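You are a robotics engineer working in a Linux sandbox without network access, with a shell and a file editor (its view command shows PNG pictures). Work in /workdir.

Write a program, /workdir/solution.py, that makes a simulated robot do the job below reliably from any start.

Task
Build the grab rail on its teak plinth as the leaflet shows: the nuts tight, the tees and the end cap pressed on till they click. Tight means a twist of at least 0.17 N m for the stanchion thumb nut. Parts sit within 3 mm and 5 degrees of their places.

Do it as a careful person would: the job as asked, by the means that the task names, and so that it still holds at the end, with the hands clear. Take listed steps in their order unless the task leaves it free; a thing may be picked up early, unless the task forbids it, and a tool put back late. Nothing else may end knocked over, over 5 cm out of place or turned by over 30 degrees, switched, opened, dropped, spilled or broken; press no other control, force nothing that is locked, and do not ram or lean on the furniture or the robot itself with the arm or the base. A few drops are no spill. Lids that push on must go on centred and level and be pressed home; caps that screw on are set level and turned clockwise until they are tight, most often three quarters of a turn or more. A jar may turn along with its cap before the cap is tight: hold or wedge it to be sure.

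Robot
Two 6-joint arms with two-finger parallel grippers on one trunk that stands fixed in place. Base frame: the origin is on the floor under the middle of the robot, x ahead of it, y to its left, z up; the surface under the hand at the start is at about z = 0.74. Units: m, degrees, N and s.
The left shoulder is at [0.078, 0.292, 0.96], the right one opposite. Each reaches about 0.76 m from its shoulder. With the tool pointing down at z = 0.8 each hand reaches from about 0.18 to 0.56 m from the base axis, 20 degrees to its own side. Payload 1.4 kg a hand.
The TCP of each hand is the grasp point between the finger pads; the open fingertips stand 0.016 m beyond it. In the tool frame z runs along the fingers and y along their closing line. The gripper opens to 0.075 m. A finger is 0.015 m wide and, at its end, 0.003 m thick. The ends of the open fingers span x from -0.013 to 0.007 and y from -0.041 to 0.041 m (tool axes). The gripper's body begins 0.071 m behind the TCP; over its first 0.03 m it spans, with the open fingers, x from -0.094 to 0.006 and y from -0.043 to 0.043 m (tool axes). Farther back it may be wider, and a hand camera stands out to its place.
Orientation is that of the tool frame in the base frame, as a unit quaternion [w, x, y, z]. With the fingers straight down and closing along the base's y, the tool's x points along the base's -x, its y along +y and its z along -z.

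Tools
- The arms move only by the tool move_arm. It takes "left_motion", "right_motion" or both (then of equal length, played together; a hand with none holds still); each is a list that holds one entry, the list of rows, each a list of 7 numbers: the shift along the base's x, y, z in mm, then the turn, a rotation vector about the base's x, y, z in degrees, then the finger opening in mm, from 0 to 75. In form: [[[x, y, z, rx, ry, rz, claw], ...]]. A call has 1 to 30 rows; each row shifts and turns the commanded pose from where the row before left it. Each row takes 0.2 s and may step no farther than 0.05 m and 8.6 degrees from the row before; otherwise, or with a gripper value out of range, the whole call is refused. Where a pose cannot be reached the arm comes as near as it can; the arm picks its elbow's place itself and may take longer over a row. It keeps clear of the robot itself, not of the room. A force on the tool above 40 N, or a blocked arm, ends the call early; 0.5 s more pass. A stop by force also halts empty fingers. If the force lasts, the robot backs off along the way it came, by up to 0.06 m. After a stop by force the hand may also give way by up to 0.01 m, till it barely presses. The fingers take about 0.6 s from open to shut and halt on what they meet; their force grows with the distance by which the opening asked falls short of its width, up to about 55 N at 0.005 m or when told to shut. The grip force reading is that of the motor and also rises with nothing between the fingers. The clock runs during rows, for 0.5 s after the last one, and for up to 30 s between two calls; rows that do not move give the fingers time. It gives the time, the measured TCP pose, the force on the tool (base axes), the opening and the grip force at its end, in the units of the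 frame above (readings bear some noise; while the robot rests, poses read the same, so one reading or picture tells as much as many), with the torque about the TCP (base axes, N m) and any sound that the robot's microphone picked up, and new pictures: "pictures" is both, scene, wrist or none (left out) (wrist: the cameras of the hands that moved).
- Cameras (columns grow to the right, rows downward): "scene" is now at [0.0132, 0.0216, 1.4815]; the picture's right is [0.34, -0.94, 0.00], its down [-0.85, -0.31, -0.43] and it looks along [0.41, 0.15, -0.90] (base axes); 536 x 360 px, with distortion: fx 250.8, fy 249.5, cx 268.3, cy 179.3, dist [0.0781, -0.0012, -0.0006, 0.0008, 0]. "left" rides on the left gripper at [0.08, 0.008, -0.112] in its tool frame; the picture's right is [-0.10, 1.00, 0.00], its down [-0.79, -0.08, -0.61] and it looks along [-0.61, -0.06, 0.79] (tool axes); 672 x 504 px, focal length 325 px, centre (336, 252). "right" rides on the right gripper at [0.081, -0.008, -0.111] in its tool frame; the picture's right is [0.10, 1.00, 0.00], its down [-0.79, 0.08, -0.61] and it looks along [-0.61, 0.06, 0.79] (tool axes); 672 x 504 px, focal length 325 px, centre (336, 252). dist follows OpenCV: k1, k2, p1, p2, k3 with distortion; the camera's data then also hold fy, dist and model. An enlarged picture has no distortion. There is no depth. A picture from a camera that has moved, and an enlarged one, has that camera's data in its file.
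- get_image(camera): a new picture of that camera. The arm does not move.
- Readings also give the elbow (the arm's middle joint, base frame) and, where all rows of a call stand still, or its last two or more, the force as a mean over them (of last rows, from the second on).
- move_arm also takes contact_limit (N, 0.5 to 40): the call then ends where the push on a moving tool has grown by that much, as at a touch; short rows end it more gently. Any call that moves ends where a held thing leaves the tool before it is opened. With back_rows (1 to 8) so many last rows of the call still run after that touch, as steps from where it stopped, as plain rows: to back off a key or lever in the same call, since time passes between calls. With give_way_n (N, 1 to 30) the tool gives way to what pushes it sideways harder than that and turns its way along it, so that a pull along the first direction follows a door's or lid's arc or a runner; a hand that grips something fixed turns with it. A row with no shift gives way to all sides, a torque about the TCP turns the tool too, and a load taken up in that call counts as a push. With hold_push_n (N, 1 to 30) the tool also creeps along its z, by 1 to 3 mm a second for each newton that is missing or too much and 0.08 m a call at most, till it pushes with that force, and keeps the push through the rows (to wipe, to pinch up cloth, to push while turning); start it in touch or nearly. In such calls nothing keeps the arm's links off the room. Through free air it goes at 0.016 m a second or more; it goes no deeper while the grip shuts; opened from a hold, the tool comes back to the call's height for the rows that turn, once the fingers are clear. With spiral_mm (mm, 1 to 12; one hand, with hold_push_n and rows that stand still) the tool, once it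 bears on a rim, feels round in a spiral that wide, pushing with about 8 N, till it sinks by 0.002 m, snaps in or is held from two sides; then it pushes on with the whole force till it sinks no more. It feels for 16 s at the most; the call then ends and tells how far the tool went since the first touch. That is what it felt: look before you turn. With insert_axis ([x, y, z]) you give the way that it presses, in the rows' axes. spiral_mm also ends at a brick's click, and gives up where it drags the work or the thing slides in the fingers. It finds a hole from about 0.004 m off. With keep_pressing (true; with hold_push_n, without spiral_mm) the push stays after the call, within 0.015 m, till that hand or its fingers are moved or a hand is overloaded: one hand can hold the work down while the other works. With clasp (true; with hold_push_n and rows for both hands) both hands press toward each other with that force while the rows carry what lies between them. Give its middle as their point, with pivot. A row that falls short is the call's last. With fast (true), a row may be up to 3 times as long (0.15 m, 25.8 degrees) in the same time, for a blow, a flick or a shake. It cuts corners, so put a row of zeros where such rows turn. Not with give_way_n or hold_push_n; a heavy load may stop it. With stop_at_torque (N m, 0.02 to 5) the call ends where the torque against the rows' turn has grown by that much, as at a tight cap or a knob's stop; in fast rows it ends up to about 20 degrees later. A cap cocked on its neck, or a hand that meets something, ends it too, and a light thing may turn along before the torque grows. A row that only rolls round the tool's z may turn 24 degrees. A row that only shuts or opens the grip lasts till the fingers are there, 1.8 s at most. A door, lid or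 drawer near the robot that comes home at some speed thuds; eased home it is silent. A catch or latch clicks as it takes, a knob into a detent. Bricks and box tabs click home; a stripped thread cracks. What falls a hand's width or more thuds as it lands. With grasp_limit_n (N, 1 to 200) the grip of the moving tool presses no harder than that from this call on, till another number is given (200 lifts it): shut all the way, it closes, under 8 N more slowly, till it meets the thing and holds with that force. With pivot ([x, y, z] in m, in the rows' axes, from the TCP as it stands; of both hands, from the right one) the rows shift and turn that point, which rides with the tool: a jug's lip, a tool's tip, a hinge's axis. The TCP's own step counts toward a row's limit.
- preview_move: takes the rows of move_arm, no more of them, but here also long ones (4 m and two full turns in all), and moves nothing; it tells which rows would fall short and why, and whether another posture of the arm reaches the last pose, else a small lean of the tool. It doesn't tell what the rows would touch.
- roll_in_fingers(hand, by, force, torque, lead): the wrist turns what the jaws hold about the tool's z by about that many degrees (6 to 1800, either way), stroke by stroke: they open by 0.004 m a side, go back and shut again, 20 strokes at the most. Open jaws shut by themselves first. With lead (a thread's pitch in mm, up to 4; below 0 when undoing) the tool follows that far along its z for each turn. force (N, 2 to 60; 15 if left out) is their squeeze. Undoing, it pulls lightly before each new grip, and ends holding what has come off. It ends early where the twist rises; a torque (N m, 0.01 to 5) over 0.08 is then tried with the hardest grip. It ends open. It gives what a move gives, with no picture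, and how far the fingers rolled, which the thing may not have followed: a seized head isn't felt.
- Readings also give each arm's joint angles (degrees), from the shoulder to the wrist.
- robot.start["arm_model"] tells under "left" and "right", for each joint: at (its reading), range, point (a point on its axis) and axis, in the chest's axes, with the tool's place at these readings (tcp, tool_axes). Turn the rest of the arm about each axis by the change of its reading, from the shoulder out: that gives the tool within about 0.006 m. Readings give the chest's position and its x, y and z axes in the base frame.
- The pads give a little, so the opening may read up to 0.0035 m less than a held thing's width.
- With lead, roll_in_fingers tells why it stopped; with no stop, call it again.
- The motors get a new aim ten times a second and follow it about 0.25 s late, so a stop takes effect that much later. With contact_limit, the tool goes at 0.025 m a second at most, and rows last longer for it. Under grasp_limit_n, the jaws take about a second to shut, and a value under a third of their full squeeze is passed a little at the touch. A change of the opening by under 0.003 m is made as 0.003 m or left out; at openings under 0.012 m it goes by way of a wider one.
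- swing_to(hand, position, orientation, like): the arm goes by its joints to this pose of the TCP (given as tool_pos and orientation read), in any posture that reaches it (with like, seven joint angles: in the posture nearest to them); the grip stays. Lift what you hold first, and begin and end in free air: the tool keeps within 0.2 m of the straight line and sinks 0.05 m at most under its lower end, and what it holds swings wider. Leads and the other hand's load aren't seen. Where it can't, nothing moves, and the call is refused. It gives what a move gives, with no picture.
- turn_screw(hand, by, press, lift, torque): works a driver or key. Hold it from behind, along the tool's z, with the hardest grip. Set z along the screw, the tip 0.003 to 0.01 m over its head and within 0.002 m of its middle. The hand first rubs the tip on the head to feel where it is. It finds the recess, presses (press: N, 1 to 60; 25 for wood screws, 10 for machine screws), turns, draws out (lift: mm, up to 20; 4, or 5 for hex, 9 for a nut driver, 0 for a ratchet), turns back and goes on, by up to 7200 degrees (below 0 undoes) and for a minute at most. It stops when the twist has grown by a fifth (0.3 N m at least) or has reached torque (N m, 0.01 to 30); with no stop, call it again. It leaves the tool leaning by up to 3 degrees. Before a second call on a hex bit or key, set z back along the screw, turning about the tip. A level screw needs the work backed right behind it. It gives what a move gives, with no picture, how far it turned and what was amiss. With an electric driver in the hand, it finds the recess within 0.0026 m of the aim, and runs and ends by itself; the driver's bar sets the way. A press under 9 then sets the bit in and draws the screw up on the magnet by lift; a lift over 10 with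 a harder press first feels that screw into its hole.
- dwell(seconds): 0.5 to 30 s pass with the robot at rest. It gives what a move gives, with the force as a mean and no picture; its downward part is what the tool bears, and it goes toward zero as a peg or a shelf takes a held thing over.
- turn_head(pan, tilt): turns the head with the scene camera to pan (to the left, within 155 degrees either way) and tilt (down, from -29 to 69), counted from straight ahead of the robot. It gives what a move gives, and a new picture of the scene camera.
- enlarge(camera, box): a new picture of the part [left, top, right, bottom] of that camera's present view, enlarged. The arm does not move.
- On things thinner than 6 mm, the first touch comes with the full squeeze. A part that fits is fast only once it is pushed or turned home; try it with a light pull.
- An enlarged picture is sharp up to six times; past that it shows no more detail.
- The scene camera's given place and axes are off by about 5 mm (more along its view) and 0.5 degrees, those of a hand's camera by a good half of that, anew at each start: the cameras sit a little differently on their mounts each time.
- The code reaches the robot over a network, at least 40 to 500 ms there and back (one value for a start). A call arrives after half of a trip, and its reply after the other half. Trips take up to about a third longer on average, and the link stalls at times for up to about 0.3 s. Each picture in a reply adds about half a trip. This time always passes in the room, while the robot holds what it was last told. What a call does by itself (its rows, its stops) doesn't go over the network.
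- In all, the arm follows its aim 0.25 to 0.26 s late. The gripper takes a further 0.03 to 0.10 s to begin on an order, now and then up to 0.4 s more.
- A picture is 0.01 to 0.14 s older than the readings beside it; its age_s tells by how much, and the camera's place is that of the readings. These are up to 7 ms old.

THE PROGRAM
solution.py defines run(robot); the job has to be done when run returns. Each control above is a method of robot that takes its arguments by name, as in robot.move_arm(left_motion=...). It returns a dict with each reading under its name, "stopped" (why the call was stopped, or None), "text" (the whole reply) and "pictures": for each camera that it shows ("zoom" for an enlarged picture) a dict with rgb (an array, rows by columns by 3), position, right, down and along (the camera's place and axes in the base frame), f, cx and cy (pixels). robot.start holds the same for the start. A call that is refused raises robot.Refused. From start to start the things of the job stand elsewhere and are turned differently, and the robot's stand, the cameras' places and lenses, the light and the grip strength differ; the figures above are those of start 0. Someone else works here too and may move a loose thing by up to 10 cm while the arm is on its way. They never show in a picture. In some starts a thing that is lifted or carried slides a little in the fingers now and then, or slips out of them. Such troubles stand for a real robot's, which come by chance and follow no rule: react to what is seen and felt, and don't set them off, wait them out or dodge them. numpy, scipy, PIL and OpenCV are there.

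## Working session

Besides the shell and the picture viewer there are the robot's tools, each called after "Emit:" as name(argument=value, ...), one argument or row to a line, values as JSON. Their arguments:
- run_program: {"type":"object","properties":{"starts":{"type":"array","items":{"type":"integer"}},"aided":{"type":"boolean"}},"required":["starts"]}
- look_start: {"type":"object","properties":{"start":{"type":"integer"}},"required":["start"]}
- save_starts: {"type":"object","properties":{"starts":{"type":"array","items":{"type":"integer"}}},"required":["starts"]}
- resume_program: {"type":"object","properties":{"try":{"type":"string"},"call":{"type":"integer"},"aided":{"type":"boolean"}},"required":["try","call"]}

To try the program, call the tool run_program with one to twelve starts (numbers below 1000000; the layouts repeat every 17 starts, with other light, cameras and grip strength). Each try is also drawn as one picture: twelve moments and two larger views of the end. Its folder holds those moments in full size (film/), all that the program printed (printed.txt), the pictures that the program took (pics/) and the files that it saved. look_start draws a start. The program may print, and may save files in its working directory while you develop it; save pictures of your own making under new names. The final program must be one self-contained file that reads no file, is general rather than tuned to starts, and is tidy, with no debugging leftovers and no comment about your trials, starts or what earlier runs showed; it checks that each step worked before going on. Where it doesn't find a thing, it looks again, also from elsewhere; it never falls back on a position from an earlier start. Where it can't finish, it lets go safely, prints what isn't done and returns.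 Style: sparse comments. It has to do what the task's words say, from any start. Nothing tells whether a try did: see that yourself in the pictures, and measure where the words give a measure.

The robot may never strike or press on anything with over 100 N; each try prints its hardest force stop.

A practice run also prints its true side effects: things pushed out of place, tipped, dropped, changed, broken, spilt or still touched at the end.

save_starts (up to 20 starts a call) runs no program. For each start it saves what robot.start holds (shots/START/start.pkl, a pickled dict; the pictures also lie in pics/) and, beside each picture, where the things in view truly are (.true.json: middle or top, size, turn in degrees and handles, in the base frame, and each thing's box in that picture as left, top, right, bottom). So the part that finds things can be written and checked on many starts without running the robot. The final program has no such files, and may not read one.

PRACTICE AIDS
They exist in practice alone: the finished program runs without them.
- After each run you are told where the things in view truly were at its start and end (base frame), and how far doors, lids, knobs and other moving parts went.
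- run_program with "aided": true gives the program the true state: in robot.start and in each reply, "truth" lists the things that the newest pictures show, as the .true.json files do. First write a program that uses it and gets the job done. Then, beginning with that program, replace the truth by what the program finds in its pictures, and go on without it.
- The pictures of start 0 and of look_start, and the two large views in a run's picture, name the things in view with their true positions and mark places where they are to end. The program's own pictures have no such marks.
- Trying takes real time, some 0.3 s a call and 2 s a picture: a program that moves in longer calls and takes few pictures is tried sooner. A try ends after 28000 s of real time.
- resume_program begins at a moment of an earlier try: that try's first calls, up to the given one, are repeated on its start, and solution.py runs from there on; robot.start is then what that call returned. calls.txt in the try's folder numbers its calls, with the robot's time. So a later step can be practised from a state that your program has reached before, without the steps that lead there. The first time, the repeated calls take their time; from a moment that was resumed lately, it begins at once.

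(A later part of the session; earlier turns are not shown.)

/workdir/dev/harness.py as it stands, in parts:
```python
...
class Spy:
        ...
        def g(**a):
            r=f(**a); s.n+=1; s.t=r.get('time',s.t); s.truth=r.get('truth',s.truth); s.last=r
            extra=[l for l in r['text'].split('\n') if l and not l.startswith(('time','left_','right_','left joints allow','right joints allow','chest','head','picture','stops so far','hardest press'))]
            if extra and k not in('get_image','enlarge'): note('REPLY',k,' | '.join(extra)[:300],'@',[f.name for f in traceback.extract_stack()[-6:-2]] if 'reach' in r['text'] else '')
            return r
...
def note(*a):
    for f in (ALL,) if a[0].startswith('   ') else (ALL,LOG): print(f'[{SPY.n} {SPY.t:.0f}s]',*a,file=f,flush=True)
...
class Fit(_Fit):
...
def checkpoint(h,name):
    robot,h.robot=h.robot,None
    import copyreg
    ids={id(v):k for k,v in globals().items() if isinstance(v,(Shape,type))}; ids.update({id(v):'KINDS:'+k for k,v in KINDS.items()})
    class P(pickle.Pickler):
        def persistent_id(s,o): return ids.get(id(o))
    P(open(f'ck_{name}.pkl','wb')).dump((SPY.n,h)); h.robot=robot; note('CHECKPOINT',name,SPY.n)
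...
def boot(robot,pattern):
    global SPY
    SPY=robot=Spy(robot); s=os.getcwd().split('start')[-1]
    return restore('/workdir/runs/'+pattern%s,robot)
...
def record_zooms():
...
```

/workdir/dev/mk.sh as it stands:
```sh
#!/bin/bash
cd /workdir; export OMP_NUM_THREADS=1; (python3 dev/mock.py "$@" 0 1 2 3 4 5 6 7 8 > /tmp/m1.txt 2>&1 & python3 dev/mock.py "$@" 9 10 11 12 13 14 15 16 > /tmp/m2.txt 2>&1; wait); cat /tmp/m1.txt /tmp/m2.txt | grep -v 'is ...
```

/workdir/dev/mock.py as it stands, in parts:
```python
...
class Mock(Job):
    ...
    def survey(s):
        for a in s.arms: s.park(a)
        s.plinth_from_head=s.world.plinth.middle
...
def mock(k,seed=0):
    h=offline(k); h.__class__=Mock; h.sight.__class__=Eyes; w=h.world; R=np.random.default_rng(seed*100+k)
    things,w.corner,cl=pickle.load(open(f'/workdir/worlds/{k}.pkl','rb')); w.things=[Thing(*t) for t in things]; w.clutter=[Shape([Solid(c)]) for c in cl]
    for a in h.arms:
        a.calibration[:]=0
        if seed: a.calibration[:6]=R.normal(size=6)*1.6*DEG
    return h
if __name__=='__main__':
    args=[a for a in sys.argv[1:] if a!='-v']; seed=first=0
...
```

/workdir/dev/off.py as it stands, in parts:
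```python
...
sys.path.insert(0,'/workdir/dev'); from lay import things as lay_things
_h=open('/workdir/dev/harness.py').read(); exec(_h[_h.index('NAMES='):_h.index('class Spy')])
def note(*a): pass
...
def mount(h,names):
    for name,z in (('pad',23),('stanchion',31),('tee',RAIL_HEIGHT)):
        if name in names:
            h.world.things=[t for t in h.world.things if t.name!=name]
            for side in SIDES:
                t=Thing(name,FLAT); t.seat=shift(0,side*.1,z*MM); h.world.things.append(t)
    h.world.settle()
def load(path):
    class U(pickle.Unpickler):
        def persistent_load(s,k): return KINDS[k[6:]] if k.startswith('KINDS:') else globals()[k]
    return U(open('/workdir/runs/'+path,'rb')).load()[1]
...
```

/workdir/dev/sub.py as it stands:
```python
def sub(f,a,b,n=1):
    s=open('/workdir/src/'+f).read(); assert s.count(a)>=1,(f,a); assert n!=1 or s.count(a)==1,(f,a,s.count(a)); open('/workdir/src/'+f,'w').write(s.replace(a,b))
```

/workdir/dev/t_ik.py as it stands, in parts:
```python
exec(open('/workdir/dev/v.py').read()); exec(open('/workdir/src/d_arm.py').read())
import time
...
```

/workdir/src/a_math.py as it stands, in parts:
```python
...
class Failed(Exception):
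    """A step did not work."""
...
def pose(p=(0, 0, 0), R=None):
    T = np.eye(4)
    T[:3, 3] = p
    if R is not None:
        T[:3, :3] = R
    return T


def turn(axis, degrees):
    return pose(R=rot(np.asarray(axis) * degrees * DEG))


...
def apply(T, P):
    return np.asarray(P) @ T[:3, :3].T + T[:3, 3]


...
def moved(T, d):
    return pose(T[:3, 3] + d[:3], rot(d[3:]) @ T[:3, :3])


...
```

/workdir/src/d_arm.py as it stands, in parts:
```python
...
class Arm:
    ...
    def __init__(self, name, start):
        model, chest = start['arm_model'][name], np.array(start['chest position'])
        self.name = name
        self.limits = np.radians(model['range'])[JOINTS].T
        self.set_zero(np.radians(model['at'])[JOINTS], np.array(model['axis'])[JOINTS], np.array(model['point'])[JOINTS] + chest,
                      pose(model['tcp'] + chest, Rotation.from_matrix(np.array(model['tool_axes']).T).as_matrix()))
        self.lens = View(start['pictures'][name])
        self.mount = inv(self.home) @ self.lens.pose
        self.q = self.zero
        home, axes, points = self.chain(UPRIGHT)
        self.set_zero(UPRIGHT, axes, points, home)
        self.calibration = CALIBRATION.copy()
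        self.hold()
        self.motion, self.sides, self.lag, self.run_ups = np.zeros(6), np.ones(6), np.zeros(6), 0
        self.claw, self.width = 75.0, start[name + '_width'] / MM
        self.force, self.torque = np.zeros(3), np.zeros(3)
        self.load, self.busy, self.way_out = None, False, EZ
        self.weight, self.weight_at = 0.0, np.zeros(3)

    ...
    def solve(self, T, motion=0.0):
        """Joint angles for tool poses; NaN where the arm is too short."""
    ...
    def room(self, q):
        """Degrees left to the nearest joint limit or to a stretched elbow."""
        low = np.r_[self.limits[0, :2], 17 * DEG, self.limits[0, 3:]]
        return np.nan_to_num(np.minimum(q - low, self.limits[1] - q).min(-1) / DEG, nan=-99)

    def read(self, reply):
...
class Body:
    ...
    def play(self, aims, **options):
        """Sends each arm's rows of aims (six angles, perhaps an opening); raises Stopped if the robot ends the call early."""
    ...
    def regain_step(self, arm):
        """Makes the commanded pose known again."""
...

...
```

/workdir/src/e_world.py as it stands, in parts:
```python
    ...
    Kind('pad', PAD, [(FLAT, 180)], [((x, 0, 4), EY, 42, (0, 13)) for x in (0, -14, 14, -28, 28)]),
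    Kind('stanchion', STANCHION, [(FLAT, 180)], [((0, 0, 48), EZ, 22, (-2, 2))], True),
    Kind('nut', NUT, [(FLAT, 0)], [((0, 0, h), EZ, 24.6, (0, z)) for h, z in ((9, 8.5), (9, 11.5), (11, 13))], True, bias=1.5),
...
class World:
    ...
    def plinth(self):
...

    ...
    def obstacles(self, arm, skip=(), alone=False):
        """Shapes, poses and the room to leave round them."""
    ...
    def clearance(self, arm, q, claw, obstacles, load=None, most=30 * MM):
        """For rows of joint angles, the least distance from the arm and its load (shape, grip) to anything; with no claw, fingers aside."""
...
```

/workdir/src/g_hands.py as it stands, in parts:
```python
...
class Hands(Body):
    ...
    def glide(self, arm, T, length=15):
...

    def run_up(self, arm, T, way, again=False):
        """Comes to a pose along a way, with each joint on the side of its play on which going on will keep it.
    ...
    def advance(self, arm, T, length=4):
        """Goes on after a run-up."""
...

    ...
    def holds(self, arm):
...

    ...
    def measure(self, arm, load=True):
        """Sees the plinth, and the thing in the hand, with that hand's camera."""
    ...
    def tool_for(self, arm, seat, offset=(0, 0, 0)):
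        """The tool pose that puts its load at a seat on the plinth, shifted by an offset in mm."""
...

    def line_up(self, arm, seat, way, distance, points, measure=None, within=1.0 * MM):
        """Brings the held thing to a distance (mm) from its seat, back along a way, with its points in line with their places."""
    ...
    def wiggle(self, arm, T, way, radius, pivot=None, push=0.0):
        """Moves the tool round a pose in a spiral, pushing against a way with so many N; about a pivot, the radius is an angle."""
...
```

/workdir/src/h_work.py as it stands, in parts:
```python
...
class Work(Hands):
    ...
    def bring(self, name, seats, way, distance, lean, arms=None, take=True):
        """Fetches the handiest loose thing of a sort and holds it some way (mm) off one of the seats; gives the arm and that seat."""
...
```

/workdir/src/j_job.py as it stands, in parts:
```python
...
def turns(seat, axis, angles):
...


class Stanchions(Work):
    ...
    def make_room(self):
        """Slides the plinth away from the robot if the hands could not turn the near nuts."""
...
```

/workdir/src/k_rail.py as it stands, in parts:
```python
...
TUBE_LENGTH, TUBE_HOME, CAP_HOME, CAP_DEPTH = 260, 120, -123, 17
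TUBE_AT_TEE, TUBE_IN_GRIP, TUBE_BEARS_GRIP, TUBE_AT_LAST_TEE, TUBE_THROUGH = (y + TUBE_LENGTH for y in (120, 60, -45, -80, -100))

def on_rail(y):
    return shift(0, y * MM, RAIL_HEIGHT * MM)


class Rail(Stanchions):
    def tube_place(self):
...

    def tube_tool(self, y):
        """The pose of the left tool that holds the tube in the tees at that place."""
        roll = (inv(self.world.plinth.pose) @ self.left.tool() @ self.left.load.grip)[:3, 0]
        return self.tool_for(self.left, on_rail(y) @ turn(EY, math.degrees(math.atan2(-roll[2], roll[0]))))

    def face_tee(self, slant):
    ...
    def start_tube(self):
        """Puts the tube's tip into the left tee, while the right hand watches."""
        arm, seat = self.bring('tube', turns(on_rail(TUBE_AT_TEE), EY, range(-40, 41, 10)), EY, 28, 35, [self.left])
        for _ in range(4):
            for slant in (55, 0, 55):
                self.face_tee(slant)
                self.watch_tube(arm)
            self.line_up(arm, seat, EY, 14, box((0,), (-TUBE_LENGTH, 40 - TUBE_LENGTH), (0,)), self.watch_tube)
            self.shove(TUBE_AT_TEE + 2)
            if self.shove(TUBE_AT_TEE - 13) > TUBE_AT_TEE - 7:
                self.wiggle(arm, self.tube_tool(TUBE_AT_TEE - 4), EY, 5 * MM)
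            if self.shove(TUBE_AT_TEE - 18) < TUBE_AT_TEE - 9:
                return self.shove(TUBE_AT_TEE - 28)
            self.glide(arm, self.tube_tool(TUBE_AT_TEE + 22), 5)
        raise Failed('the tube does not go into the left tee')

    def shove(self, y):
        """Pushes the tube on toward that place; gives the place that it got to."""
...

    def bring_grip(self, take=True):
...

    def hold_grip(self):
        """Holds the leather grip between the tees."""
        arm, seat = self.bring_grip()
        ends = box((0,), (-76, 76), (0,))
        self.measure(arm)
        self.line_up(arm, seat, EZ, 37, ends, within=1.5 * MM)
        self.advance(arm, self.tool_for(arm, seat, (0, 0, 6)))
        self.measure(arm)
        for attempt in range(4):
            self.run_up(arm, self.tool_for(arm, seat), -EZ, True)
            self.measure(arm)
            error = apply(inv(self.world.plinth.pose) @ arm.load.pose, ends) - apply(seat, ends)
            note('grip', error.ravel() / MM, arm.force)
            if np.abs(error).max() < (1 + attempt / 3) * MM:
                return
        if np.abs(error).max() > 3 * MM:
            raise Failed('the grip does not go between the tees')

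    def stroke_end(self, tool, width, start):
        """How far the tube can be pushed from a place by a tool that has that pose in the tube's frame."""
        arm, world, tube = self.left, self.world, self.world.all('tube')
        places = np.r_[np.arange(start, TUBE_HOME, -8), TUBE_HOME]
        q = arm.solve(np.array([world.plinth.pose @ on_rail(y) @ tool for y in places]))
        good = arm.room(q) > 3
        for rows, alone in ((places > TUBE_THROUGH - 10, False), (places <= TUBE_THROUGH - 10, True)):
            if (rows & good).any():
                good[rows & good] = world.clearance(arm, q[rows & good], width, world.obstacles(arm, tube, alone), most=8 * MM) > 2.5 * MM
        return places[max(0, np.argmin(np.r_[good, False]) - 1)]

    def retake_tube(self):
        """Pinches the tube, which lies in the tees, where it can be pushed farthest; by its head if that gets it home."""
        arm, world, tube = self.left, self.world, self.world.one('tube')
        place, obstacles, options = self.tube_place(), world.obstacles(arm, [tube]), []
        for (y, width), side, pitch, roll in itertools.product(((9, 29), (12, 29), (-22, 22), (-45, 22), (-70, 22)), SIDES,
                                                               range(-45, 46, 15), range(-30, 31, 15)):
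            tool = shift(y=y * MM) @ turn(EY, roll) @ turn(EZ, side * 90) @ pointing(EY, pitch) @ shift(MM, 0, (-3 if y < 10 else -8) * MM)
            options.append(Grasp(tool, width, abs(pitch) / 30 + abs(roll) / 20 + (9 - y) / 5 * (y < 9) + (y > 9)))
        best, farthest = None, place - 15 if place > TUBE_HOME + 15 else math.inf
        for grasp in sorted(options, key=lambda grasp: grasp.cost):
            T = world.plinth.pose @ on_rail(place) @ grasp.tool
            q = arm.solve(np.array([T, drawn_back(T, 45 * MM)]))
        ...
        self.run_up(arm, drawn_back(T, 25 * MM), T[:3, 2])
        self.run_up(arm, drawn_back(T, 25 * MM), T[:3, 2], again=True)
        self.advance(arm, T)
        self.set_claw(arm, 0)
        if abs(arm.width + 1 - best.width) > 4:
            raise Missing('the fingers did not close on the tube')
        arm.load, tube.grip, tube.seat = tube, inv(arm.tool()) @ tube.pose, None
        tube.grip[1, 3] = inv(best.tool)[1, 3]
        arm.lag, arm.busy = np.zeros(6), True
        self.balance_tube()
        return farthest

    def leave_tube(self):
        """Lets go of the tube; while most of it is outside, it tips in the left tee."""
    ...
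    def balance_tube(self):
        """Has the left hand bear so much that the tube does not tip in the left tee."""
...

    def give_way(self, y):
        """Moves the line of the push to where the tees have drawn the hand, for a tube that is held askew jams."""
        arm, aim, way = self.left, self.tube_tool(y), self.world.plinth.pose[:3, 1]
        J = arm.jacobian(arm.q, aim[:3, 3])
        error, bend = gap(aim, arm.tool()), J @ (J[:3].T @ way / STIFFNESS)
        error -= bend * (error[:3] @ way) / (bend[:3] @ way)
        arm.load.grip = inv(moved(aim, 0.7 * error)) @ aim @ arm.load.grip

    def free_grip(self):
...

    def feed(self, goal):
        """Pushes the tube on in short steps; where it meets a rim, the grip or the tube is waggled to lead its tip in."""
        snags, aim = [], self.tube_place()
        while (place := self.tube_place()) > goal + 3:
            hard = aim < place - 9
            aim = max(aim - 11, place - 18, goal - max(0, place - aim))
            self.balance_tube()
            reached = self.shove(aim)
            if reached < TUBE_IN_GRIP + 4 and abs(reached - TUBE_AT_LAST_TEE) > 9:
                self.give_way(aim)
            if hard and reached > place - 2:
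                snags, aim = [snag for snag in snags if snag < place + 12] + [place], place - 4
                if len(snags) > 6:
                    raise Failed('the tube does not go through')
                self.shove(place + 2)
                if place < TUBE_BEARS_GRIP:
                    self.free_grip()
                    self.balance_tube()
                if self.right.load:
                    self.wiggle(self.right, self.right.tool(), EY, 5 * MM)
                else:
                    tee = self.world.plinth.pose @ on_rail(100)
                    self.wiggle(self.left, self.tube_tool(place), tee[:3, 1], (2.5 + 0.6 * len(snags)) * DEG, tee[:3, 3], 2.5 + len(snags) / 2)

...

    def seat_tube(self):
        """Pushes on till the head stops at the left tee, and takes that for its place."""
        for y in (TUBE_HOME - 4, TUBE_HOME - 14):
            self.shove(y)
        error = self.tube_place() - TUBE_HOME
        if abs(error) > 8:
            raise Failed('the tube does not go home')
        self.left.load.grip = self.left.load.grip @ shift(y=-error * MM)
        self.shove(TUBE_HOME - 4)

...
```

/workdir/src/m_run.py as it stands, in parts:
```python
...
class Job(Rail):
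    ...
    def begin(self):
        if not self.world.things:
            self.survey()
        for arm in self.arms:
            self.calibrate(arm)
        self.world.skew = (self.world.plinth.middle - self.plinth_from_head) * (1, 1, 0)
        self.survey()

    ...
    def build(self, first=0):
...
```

```bash
cd /workdir && python3 - <<'E'
exec(open('/workdir/dev/sub.py').read())
sub('k_rail.py','''

def on_rail(y):''','''GRIP_ENDS = box((0,), (-76, 76), (0,))
GRIP_SEARCH = [(0, 0), (0, 3.5), (0, -3.5), (3.5, 2), (-3.5, 2), (3.5, -2), (-3.5, -2), (0, 7), (0, -7)]


def on_rail(y):''')
sub('k_rail.py','''    def tube_tool(self, y):
        """The pose of the left tool that holds the tube in the tees at that place."""
        roll = (inv(self.world.plinth.pose) @ self.left.tool() @ self.left.load.grip)[:3, 0]
        return self.tool_for(self.left, on_rail(y) @ turn(EY, math.degrees(math.atan2(-roll[2], roll[0]))))
''','''    def in_line(self, arm, y):
        """The seat, in line with the tees and at that place, that is nearest to how a hand holds the tube or the grip."""
        R = (inv(self.world.plinth.pose) @ arm.tool() @ arm.load.grip)[:3, :3]
        return on_rail(y) @ pose(R=rot(np.cross(R[:, 1], EY) * np.sign(R[1, 1])) @ R)

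    def tube_tool(self, y):
        """The pose of the left tool that holds the tube in the tees at that place."""
        return moved(self.tool_for(self.left, self.in_line(self.left, y)), self.left.drift)
''')
sub('d_arm.py',"self.weight, self.weight_at = 0.0, np.zeros(3)","self.weight, self.weight_at, self.drift = 0.0, np.zeros(3), np.zeros(6)")
sub('k_rail.py','''        for _ in range(4):
            for slant in''','''        arm.drift = np.zeros(6)
        for _ in range(4):
            for slant in''')
sub('k_rail.py','''        ends = box((0,), (-76, 76), (0,))
        self.measure(arm)
        self.line_up(arm, seat, EZ, 37, ends, within=1.5 * MM)
        self.advance(arm, self.tool_for(arm, seat, (0, 0, 6)))
        self.measure(arm)
        for attempt in range(4):
            self.run_up(arm, self.tool_for(arm, seat), -EZ, True)
            self.measure(arm)
            error = apply(inv(self.world.plinth.pose) @ arm.load.pose, ends) - apply(seat, ends)
            note('grip', error.ravel() / MM, arm.force)
            if np.abs(error).max() < (1 + attempt / 3) * MM:
                return
        if np.abs(error).max() > 3 * MM:
            raise Failed('the grip does not go between the tees')
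''','''        self.measure(arm)
        self.line_up(arm, seat, EZ, 37, GRIP_ENDS, within=1.5 * MM)
        self.advance(arm, self.tool_for(arm, seat, (0, 0, 6)))
        self.measure(arm)
        self.steady_grip(0, 0)

    def grip_error(self, offset=(0, 0, 0)):
        """How far (mm) the ends of the grip in the right hand are from their places, shifted by an offset."""
        arm = self.right
        self.measure(arm)
        error = (apply(inv(self.world.plinth.pose) @ arm.load.pose, GRIP_ENDS) - apply(self.in_line(arm, 0), GRIP_ENDS)) / MM - offset
        note('grip', offset, error.ravel(), arm.force)
        return np.abs(error).max()

    def steady_grip(self, x, z):
        """Holds the grip so many mm off the line of the tees, with the joints eased so that they do not creep on."""
        arm, seat = self.right, self.in_line(self.right, 0)
        for attempt in range(5):
            self.run_up(arm, self.tool_for(arm, seat, (x, 0, z)), -EZ, True)
            self.play({arm: arm.q[None]})
            if self.grip_error((x, 0, z)) < 1 + attempt ** 2 / 5:
                return
        raise Failed('the grip does not go between the tees')

    def enter_grip(self):
        """Pushes the tube's tip into the grip; where it meets the rim, the grip is held a little elsewhere."""
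        for x, z in GRIP_SEARCH[1:] + GRIP_SEARCH[:1]:
            if self.feed(TUBE_IN_GRIP, tries=1):
                if self.grip_error() < 11:
                    return
                self.shove(TUBE_AT_TEE - 28)
            else:
                self.shove(self.tube_place() + 10)
            self.steady_grip(x, z)
        raise Failed('the tube does not go into the grip')
''')
sub('k_rail.py','''        arm.lag, arm.busy = np.zeros(6), True
        self.balance_tube()
        return farthest''','''        arm.lag, arm.drift, arm.busy = np.zeros(6), np.zeros(6), True
        self.balance_tube()
        if place > TUBE_AT_LAST_TEE:
            self.shove(self.shove(self.tube_place()))
        return farthest''')
sub('k_rail.py','''        arm.load.grip = inv(moved(aim, 0.7 * error)) @ aim @ arm.load.grip
''','''        most = np.array([6, 0, 6, 2, 0, 2]) * UNITS
        arm.drift = np.clip(arm.drift + 0.7 * error, -most, most)
''')
a=open('src/k_rail.py').read()
i,j=a.index('    def feed(self, goal):'),a.index('    def seat_tube(self):')
a=a[:i]+'''    def feed(self, goal, tries=7):
        """Pushes the tube on in short steps, waggling it where it snags; False if it does not get there."""
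        snags, aim = [], self.tube_place()
        while (place := self.tube_place()) > goal + 3:
            hard = aim < place - 9
            aim = max(aim - 11, place - 18, goal - max(0, place - aim))
            self.balance_tube()
            reached = self.shove(aim)
            if reached < TUBE_IN_GRIP + 4 and abs(reached - TUBE_AT_LAST_TEE) > 9:
                self.give_way(aim)
            if hard and reached > place - 2:
                snags, aim = [snag for snag in snags if snag < place + 12] + [place], place - 4
                if len(snags) == tries:
                    return False
                self.shove(place + 2)
                if place < TUBE_BEARS_GRIP:
                    self.free_grip()
                    self.balance_tube()
                if self.right.load and len(snags) % 2:
                    self.wiggle(self.right, self.tool_for(self.right, self.in_line(self.right, 0)), EY, 3 * MM)
                else:
                    tee = self.world.plinth.pose @ on_rail(100)
                    self.wiggle(self.left, self.tube_tool(place), tee[:3, 1], (2.5 + 0.6 * len(snags)) * DEG, tee[:3, 3], 2.5 + len(snags) / 2)
        return True

    def thread_tube(self):
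        """Pushes the tube through the left tee, the grip and the right tee, till its head is home."""
        left, right = self.arms
        if self.world.one('tube').seat is None:
            self.bring_grip(take=False)
            self.start_tube()
            left.busy = True
            try:
                self.attempt(self.hold_grip, tries=3)
                self.enter_grip()
            except Exception:
                left.busy = False
                if self.holds(left):
                    self.regain_step(left)
                    self.glide(left, self.tube_tool(TUBE_AT_TEE + 5), 5)
                raise
            right.busy = True
        while True:
            if left.load:
                tool = inv(self.world.plinth.pose @ on_rail(self.tube_place())) @ self.tube_tool(self.tube_place())
                end = self.stroke_end(tool, left.width, self.tube_place())
            else:
                end = self.retake_tube()
            through = self.feed(max(end, TUBE_THROUGH))
            if through and end <= TUBE_THROUGH:
                self.free_grip()
                through = self.feed(max(end, TUBE_HOME + 8))
            if not through:
                raise Failed('the tube does not go through')
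            if end == TUBE_HOME:
                return self.seat_tube()
            self.leave_tube()

'''+a[j:]
open('src/k_rail.py','w').write(a)
sub('m_run.py','''        if not self.world.things:
            self.survey()
''','''        self.survey()
''')
s=open('dev/harness.py').read()
s+='''_restore7=restore
def restore(path,robot):
    h=_restore7(path,robot); [a.__dict__.setdefault('drift',np.zeros(6)) for a in h.arms]; return h
'''
open('dev/harness.py','w').write(s)
E
time dev/mk.sh
```

```text
 0 [345 135]    cpu 14 s, 995 s of rows; tee [373 137 800]; tee [450 -85 755]; tee [452 -96 777]; tube y -111 x 1.0 q6 -94 room 24; let go at 272; let go at 129; let go at 120 
 1 [354 27]    TROUBLE fasten Missing no nut is to be seen @ fasten>set_nut>bring 159 Stopped at nut 4: no nut is to be seen Not done: nut 4, the left tee, the right tee, the grip and the tube, the end cap, centring the grip    cpu 5 s, 527 s of rows;  
 2 [250 110]    cpu 14 s, 1207 s of rows; tee [378 436 755]; tee [371 437 777]; tee [ 478 -145 777]; tube y -110 x 1.0 q6 -89 room 29; let go at 298; let go at 120 
 3 [330 88]    cpu 23 s, 961 s of rows; tee [520 303 775]; tee [ 547 -207 755]; tee [ 545 -197 775]; tube y -110 x 1.0 q6 -93 room 25; let go at 265; let go at 120 
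 4 [240 115]    cpu 21 s, 1212 s of rows; tee [386 410 755]; tee [295 414 775]; tee [420 -86 775]; tube y -111 x 1.0 q6 -90 room 28; let go at 272; let go at 120 
 5 [419 148]    cpu 18 s, 952 s of rows; nut [420 414 740]; nut [570 -61 740]; tee [453 445 755]; tee [446 150 800]; tee [ 465 -103 755]; tee [ 478 -111 777]; grip [ 370 -111 756]; tube y -111 x 1.0 q6 -96 room 22; let go at 288; let go at 168; let go at 120 
 6 [289 63]    cpu 17 s, 1231 s of rows; tee [360 353 755]; tee [319 360 777]; tee [ 450 -106 755]; tee [445 -97 775]; tube y -111 x 1.0 q6 -78 room 40; let go at 320; let go at 160; let go at 120 
 7 [429 29]    cpu 10 s, 875 s of rows; nut [ 520 -187 740]; tee [520 338 775]; tee [ 520 -212 775]; tube y -108 x 1.0 q6 -94 room 24; let go at 256; let go at 120 
 8 [318 82]    cpu 15 s, 987 s of rows; tee [420 385 775]; tee [ 326 -170 777]; tube y -111 x 1.0 q6 -84 room 31; let go at 280; let go at 138; let go at 120 
 9 [257 72]    cpu 16 s, 1194 s of rows; tee [399 361 777]; tee [ 445 -195 775]; tube y -111 x 1.0 q6 -80 room 38; let go at 298; let go at 138; let go at 120 
 10 [391 131]    cpu 9 s, 865 s of rows; tee [599 344 777]; tee [ 426 -129 777]; tube y -110 x 1.0 q6 -96 room 22; let go at 265; let go at 120 
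 11 [217 117]    cpu 19 s, 1284 s of rows; tee [402 432 777]; tube y -110 x 1.0 q6 -90 room 24; let go at 265; let go at 120 
 12 [382 49]    cpu 12 s, 873 s of rows; nut [420 289 740]; tee [471 322 777]; tee [ 520 -161 775]; tube y -109 x 1.0 q6 -82 room 36; let go at 256; let go at 120 
 13 [237 88]    cpu 16 s, 1279 s of rows; tee [294 380 777]; tee [ 370 -152 775]; tube y -111 x 1.0 q6 -84 room 32; let go at 272; let go at 128; let go at 120 
 14 [355 139]    cpu 10 s, 1013 s of rows; tee [461 408 755]; tee [419 419 777]; tee [ 411 -117 755]; tee [ 420 -113 775]; tube y -111 x 1.0 q6 -93 room 25; let go at 265; let go at 120 
 15 [409 135]    cpu 11 s, 918 s of rows; nut [570 434 740]; tee [593 374 755]; tee [595 434 775]; tee [ 370 -116 775]; tube y -109 x 1.0 q6 -94 room 23; let go at 256; let go at 120 
 16 [322 -28]    cpu 46 s, 1002 s of rows; tee [420 280 775]; tee [ 451 -300 777]; tube y -109 x 1.0 q6 -65 room 44; let go at 312; let go at 208; let go at 128; let go at 120
real	2m19.027s
user	4m33.790s
sys	0m1.607s
```

```bash
cd /workdir && python3 - <<'E'
exec(open('/workdir/dev/sub.py').read())
sub('k_rail.py','''        """Puts the tube's tip into the left tee, while the right hand watches."""
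        arm, seat = self.bring('tube', turns(on_rail(TUBE_AT_TEE), EY, range(-40, 41, 10)), EY, 28, 35, [self.left])''',
'''        """Takes the tube so that it can be pushed a long way, and puts its tip into the left tee while the right hand watches."""
        stroke = 120
        arm, seat = self.bring('tube', turns(on_rail(TUBE_AT_TEE - stroke), EY, range(-40, 41, 10)), EY, stroke + 28, 35, [self.left])''')
sub('k_rail.py',"self.line_up(arm, seat, EY, 14, box(","self.line_up(arm, seat, EY, stroke + 14, box(")
E
time dev/mk.sh | sed -E 's/(tee|nut) \[[^]]*\];? ?//g'
```

```text
 0 [345 135]    cpu 15 s, 995 s of rows; tube y -111 x 1.0 q6 -94 room 24; let go at 272; let go at 129; let go at 120 
 1 [354 27]    TROUBLE fasten Missing no nut is to be seen @ fasten>set_nut>bring 159 Stopped at nut 4: no nut is to be seen Not done: nut 4, the left tee, the right tee, the grip and the tube, the end cap, centring the grip    cpu 5 s, 527 s of rows;  
 2 [250 110]    cpu 14 s, 1207 s of rows; tube y -110 x 1.0 q6 -89 room 29; let go at 298; let go at 120 
 3 [330 88]    cpu 23 s, 961 s of rows; tube y -110 x 1.0 q6 -93 room 25; let go at 265; let go at 120 
 4 [240 115]    cpu 21 s, 1212 s of rows; tube y -111 x 1.0 q6 -90 room 28; let go at 272; let go at 120 
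 5 [419 148]    cpu 18 s, 952 s of rows; grip [ 370 -111 756]; tube y -111 x 1.0 q6 -96 room 22; let go at 288; let go at 168; let go at 120 
 6 [289 63]    cpu 17 s, 1229 s of rows; tube y -111 x 1.0 q6 -76 room 33; let go at 312; let go at 160; let go at 120 
 7 [429 29]    cpu 10 s, 875 s of rows; tube y -108 x 1.0 q6 -94 room 24; let go at 256; let go at 120 
 8 [318 82]    cpu 16 s, 987 s of rows; tube y -111 x 1.0 q6 -83 room 35; let go at 298; let go at 128; let go at 120 
 9 [257 72]    cpu 16 s, 1191 s of rows; tube y -111 x 1.0 q6 -78 room 33; let go at 298; let go at 138; let go at 120 
 10 [391 131]    cpu 9 s, 865 s of rows; tube y -110 x 1.0 q6 -96 room 22; let go at 265; let go at 120 
 11 [217 117]    cpu 18 s, 1287 s of rows; tube y -111 x 1.0 q6 -87 room 31; let go at 272; let go at 120 
 12 [382 49]    cpu 11 s, 872 s of rows; tube y -109 x 1.0 q6 -81 room 37; let go at 256; let go at 120 
 13 [237 88]    cpu 16 s, 1279 s of rows; tube y -111 x 1.0 q6 -84 room 32; let go at 272; let go at 128; let go at 120 
 14 [355 139]    cpu 10 s, 1013 s of rows; tube y -111 x 1.0 q6 -93 room 25; let go at 265; let go at 120 
 15 [409 135]    cpu 10 s, 918 s of rows; tube y -109 x 1.0 q6 -94 room 23; let go at 256; let go at 120 
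 16 [322 -28]    cpu 47 s, 1002 s of rows; tube y -109 x 1.0 q6 -65 room 44; let go at 312; let go at 208; let go at 128; let go at 120
real	2m20.696s
user	4m36.745s
sys	0m1.688s
```

```bash
cd /workdir && cat > /tmp/a.py <<'E'
import sys; sys.argv=['x']
src=open('/workdir/dev/mock.py').read(); exec(src[:src.index("if __name__")])
_se=Rail.stroke_end; seen=set()
def se(h,tool,width,start):
    e=_se(h,tool,width,start)
    if h.left.load and start>300:
        a,w=h.left,h.world; q=a.solve(np.array([w.plinth.pose@on_rail(y)@tool for y in (e,e-8,e-24)]))
        tube=w.all('tube'); r=h.right; T=inv(w.plinth.pose)@r.tool()
        print('  end',round(e),'room',a.room(q).round(),'q',(q[1]/DEG).round(),'clear',(w.clearance(a,q,width,w.obstacles(a,tube))/MM).round(),'alone',(w.clearance(a,q,width,w.obstacles(a,tube,True))/MM).round(),'left z',tool[:3,2].round(2),'right',(T[:3,3]/MM).round(),T[:3,2].round(2),T[:3,0].round(2))
        raise SystemExit
    return e
Rail.stroke_end=se
for k in (2,5,6,8,9,16):
    h=mock(k); mount(h,('pad','stanchion','tee')); w=h.world; w.things=[t for t in w.things if t.name!='nut']; print(k)
    try: h.make_room(); h.thread_tube()
    except SystemExit: pass
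E
python3 /tmp/a.py
```

```text
2
  end 296 room [31. 31. 31.] q [ 14.  11. 123.  57.  92. -76.] clear [  6.  -0. -15.] alone [22. 17.  9.] left z [-0.17  0.07 -0.98] right [ -2.  -4. 116.] [ 0.47  0.34 -0.81] [ 0.17 -0.94 -0.3 ]
5
  end 288 room [21. 21. 21.] q [  6.  34.  89.  67.  94. -86.] clear [  5.  -2. -17.] alone [17. 13.  4.] left z [-0.17  0.08 -0.98] right [ -3. -27. 116.] [ 0.64  0.09 -0.76] [ 0.06 -1.   -0.07]
6
  end 312 room [36. 37. 39.] q [ 26.  -3. 138.  38.  98. -65.] clear [ -2.   0. -14.] alone [29. 26. 17.] left z [ 0.17  0.08 -0.98] right [ -1.   8. 116.] [ 0.31  0.42 -0.85] [ 0.14 -0.91 -0.4 ]
8
  end 296 room [40. 40. 39.] q [ 20.   9. 125.  48.  94. -70.] clear [-2. -2. -5.] alone [22. 17.  9.] left z [-0.    0.07 -1.  ] right [ -3. -28. 116.] [ 0.63  0.17 -0.75] [ 0.11 -0.98 -0.13]
9
  end 296 room [37. 38. 39.] q [ 27.  -2. 137.  38.  98. -63.] clear [ -4. -10.  -9.] alone [22. 17.  9.] left z [ 0.17  0.08 -0.98] right [ -2. -28. 116.] [ 0.48  0.26 -0.84] [ 0.13 -0.97 -0.22]
16
  end 312 room [45. 45. 45.] q [ 30.   9. 123.  43.  81. -56.] clear [  7.  -1. -16.] alone [30. 30. 29.] left z [ 0.   -0.19 -0.98] right [ -3.  10. 116.] [ 0.64  0.   -0.77] [ 0. -1. -0.]
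```

```bash
cd /workdir && python3 - <<'E'
exec(open('/workdir/dev/sub.py').read())
sub('k_rail.py','''        """Takes the tube so that it can be pushed a long way, and puts its tip into the left tee while the right hand watches."""
        stroke = 120
        arm, seat = self.bring('tube', turns(on_rail(TUBE_AT_TEE - stroke), EY, range(-40, 41, 10)), EY, stroke + 28, 35, [self.left])''',
'''        """Puts the tube's tip into the left tee, while the right hand watches."""
        arm, seat = self.bring('tube', turns(on_rail(TUBE_AT_TEE), EY, range(-40, 41, 10)), EY, 28, 35, [self.left])''')
sub('k_rail.py',"self.line_up(arm, seat, EY, stroke + 14, box(","self.line_up(arm, seat, EY, 14, box(")
E
cat > dev/p_tube.py <<'E'
import glob,traceback
for _f in sorted(glob.glob('/workdir/src/*.py'))+['/workdir/dev/harness.py']: exec(compile(open(_f).read(),_f,'exec'))
def tube_truth(h):
    T={t['name']:t for t in h.robot.truth}; t=T.get('grab rail tube'); P=T.get('teak plinth'); g=T.get('leather grip')
    R=P and rot(EZ*-(P['yaw']+90)*DEG)
    return t and P and (R@(np.array(t['centre'])-P['centre'])/MM+(0,117.5,23),t.get('tilt'),'grip',g and R@(np.array(g['centre'])-P['centre'])/MM+(0,0,23))
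def run(robot):
    h=boot(robot,'052_start%s/ck_12.pkl')
    _w=Rail.watch_tube
    def watch(h,arm):
        _w(h,arm); note('  watched',apply(inv(h.world.plinth.pose)@arm.load.pose,TUBE.middle)/MM+(0,117.5,0),'truth',tube_truth(h))
    Rail.watch_tube=watch
    _s=Rail.shove
    def shove(h,y):
        r=_s(h,y); h.robot.get_image(camera='scene'); note('  truth',tube_truth(h),h.left.drift/UNITS); return r
    Rail.shove=shove
    h.attempt(h.thread_tube,tries=2); checkpoint(h,13)
    record_zooms()
    h.build(13)
E
cp dev/p_tube.py solution.py
```

```text
(no output)
```

Emit:
resume_program(
  try="052_start5",
  call=630,
  aided=true,
)

```text
start 5: the program ran to its end; ended at 1605 s after 267 calls; force stops 0; side effects: none; picture: runs/061_start5/film.png
truly, at the start (base frame, m): teak plinth middle [0.416, 0.147, 0.763], turned -92.0 degrees; stanchion pad middle [0.372, 0.343, 0.744], turned -85.0 degrees; rail stanchion middle [0.418, 0.409, 0.773], turned -92.0 degrees; stanchion pad middle [0.394, -0.058, 0.744], turned -96.0 degrees; rail stanchion middle [0.362, -0.162, 0.773], turned -108.0 degrees; leather grip middle [0.595, 0.199, 0.769], turned -177.0 degrees; grab rail tube middle [0.536, 0.205, 0.764], turned -177.0 degrees; tee fitting middle [0.535, 0.419, 0.755], turned 106.0 degrees; tee fitting middle [0.504, -0.145, 0.755], turned 104.0 degrees; stanchion thumb nut middle [0.6, 0.457, 0.747], turned -71.0 degrees; stanchion thumb nut middle [0.584, -0.238, 0.747], turned 161.0 degrees; stanchion thumb nut middle [0.609, -0.067, 0.747], turned 150.0 degrees; rail end cap middle [0.621, -0.001, 0.753], turned -137.0 degrees; teal vinyl pleat middle [0.34, -0.318, 0.756], turned 0.0 degrees; blue vinyl bolster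 middle [0.425, -0.318, 0.759], turned 0.0 degrees; white vinyl pleat middle [0.51, -0.318, 0.756], turned 0.0 degrees
truly, at the end (base frame, m): teak plinth middle [0.416, 0.146, 0.763], turned -93.0 degrees; stanchion pad middle [0.421, 0.245, 0.767], turned -93.0 degrees; rail stanchion middle [0.421, 0.245, 0.804], turned -93.0 degrees; stanchion pad middle [0.411, 0.046, 0.767], turned -92.0 degrees; rail stanchion middle [0.411, 0.047, 0.804], turned -93.0 degrees; leather grip middle [0.416, 0.146, 0.85], turned -3.0 degrees; grab rail tube middle [0.416, 0.149, 0.851], turned 177.0 degrees; tee fitting middle [0.421, 0.245, 0.842], turned 87.0 degrees; tee fitting middle [0.411, 0.047, 0.842], turned 87.0 degrees; stanchion thumb nut middle [0.37, 0.248, 0.782], turned 84.0 degrees; stanchion thumb nut middle [0.47, 0.244, 0.782], turned -104.0 degrees; stanchion thumb nut middle [0.461, 0.044, 0.782], turned -111.0 degrees; stanchion thumb nut middle [0.361, 0.049, 0.782], turned 178.0 degrees; rail end cap middle [0.409, 0.01, 0.851], turned 177.0 degrees; teal vinyl pleat middle [0.34, -0.318, 0.756], turned 0.0 degrees; blue vinyl bolster middle [0.425, -0.318, 0.759], turned 0.0 degrees
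The grab rail is built.
```

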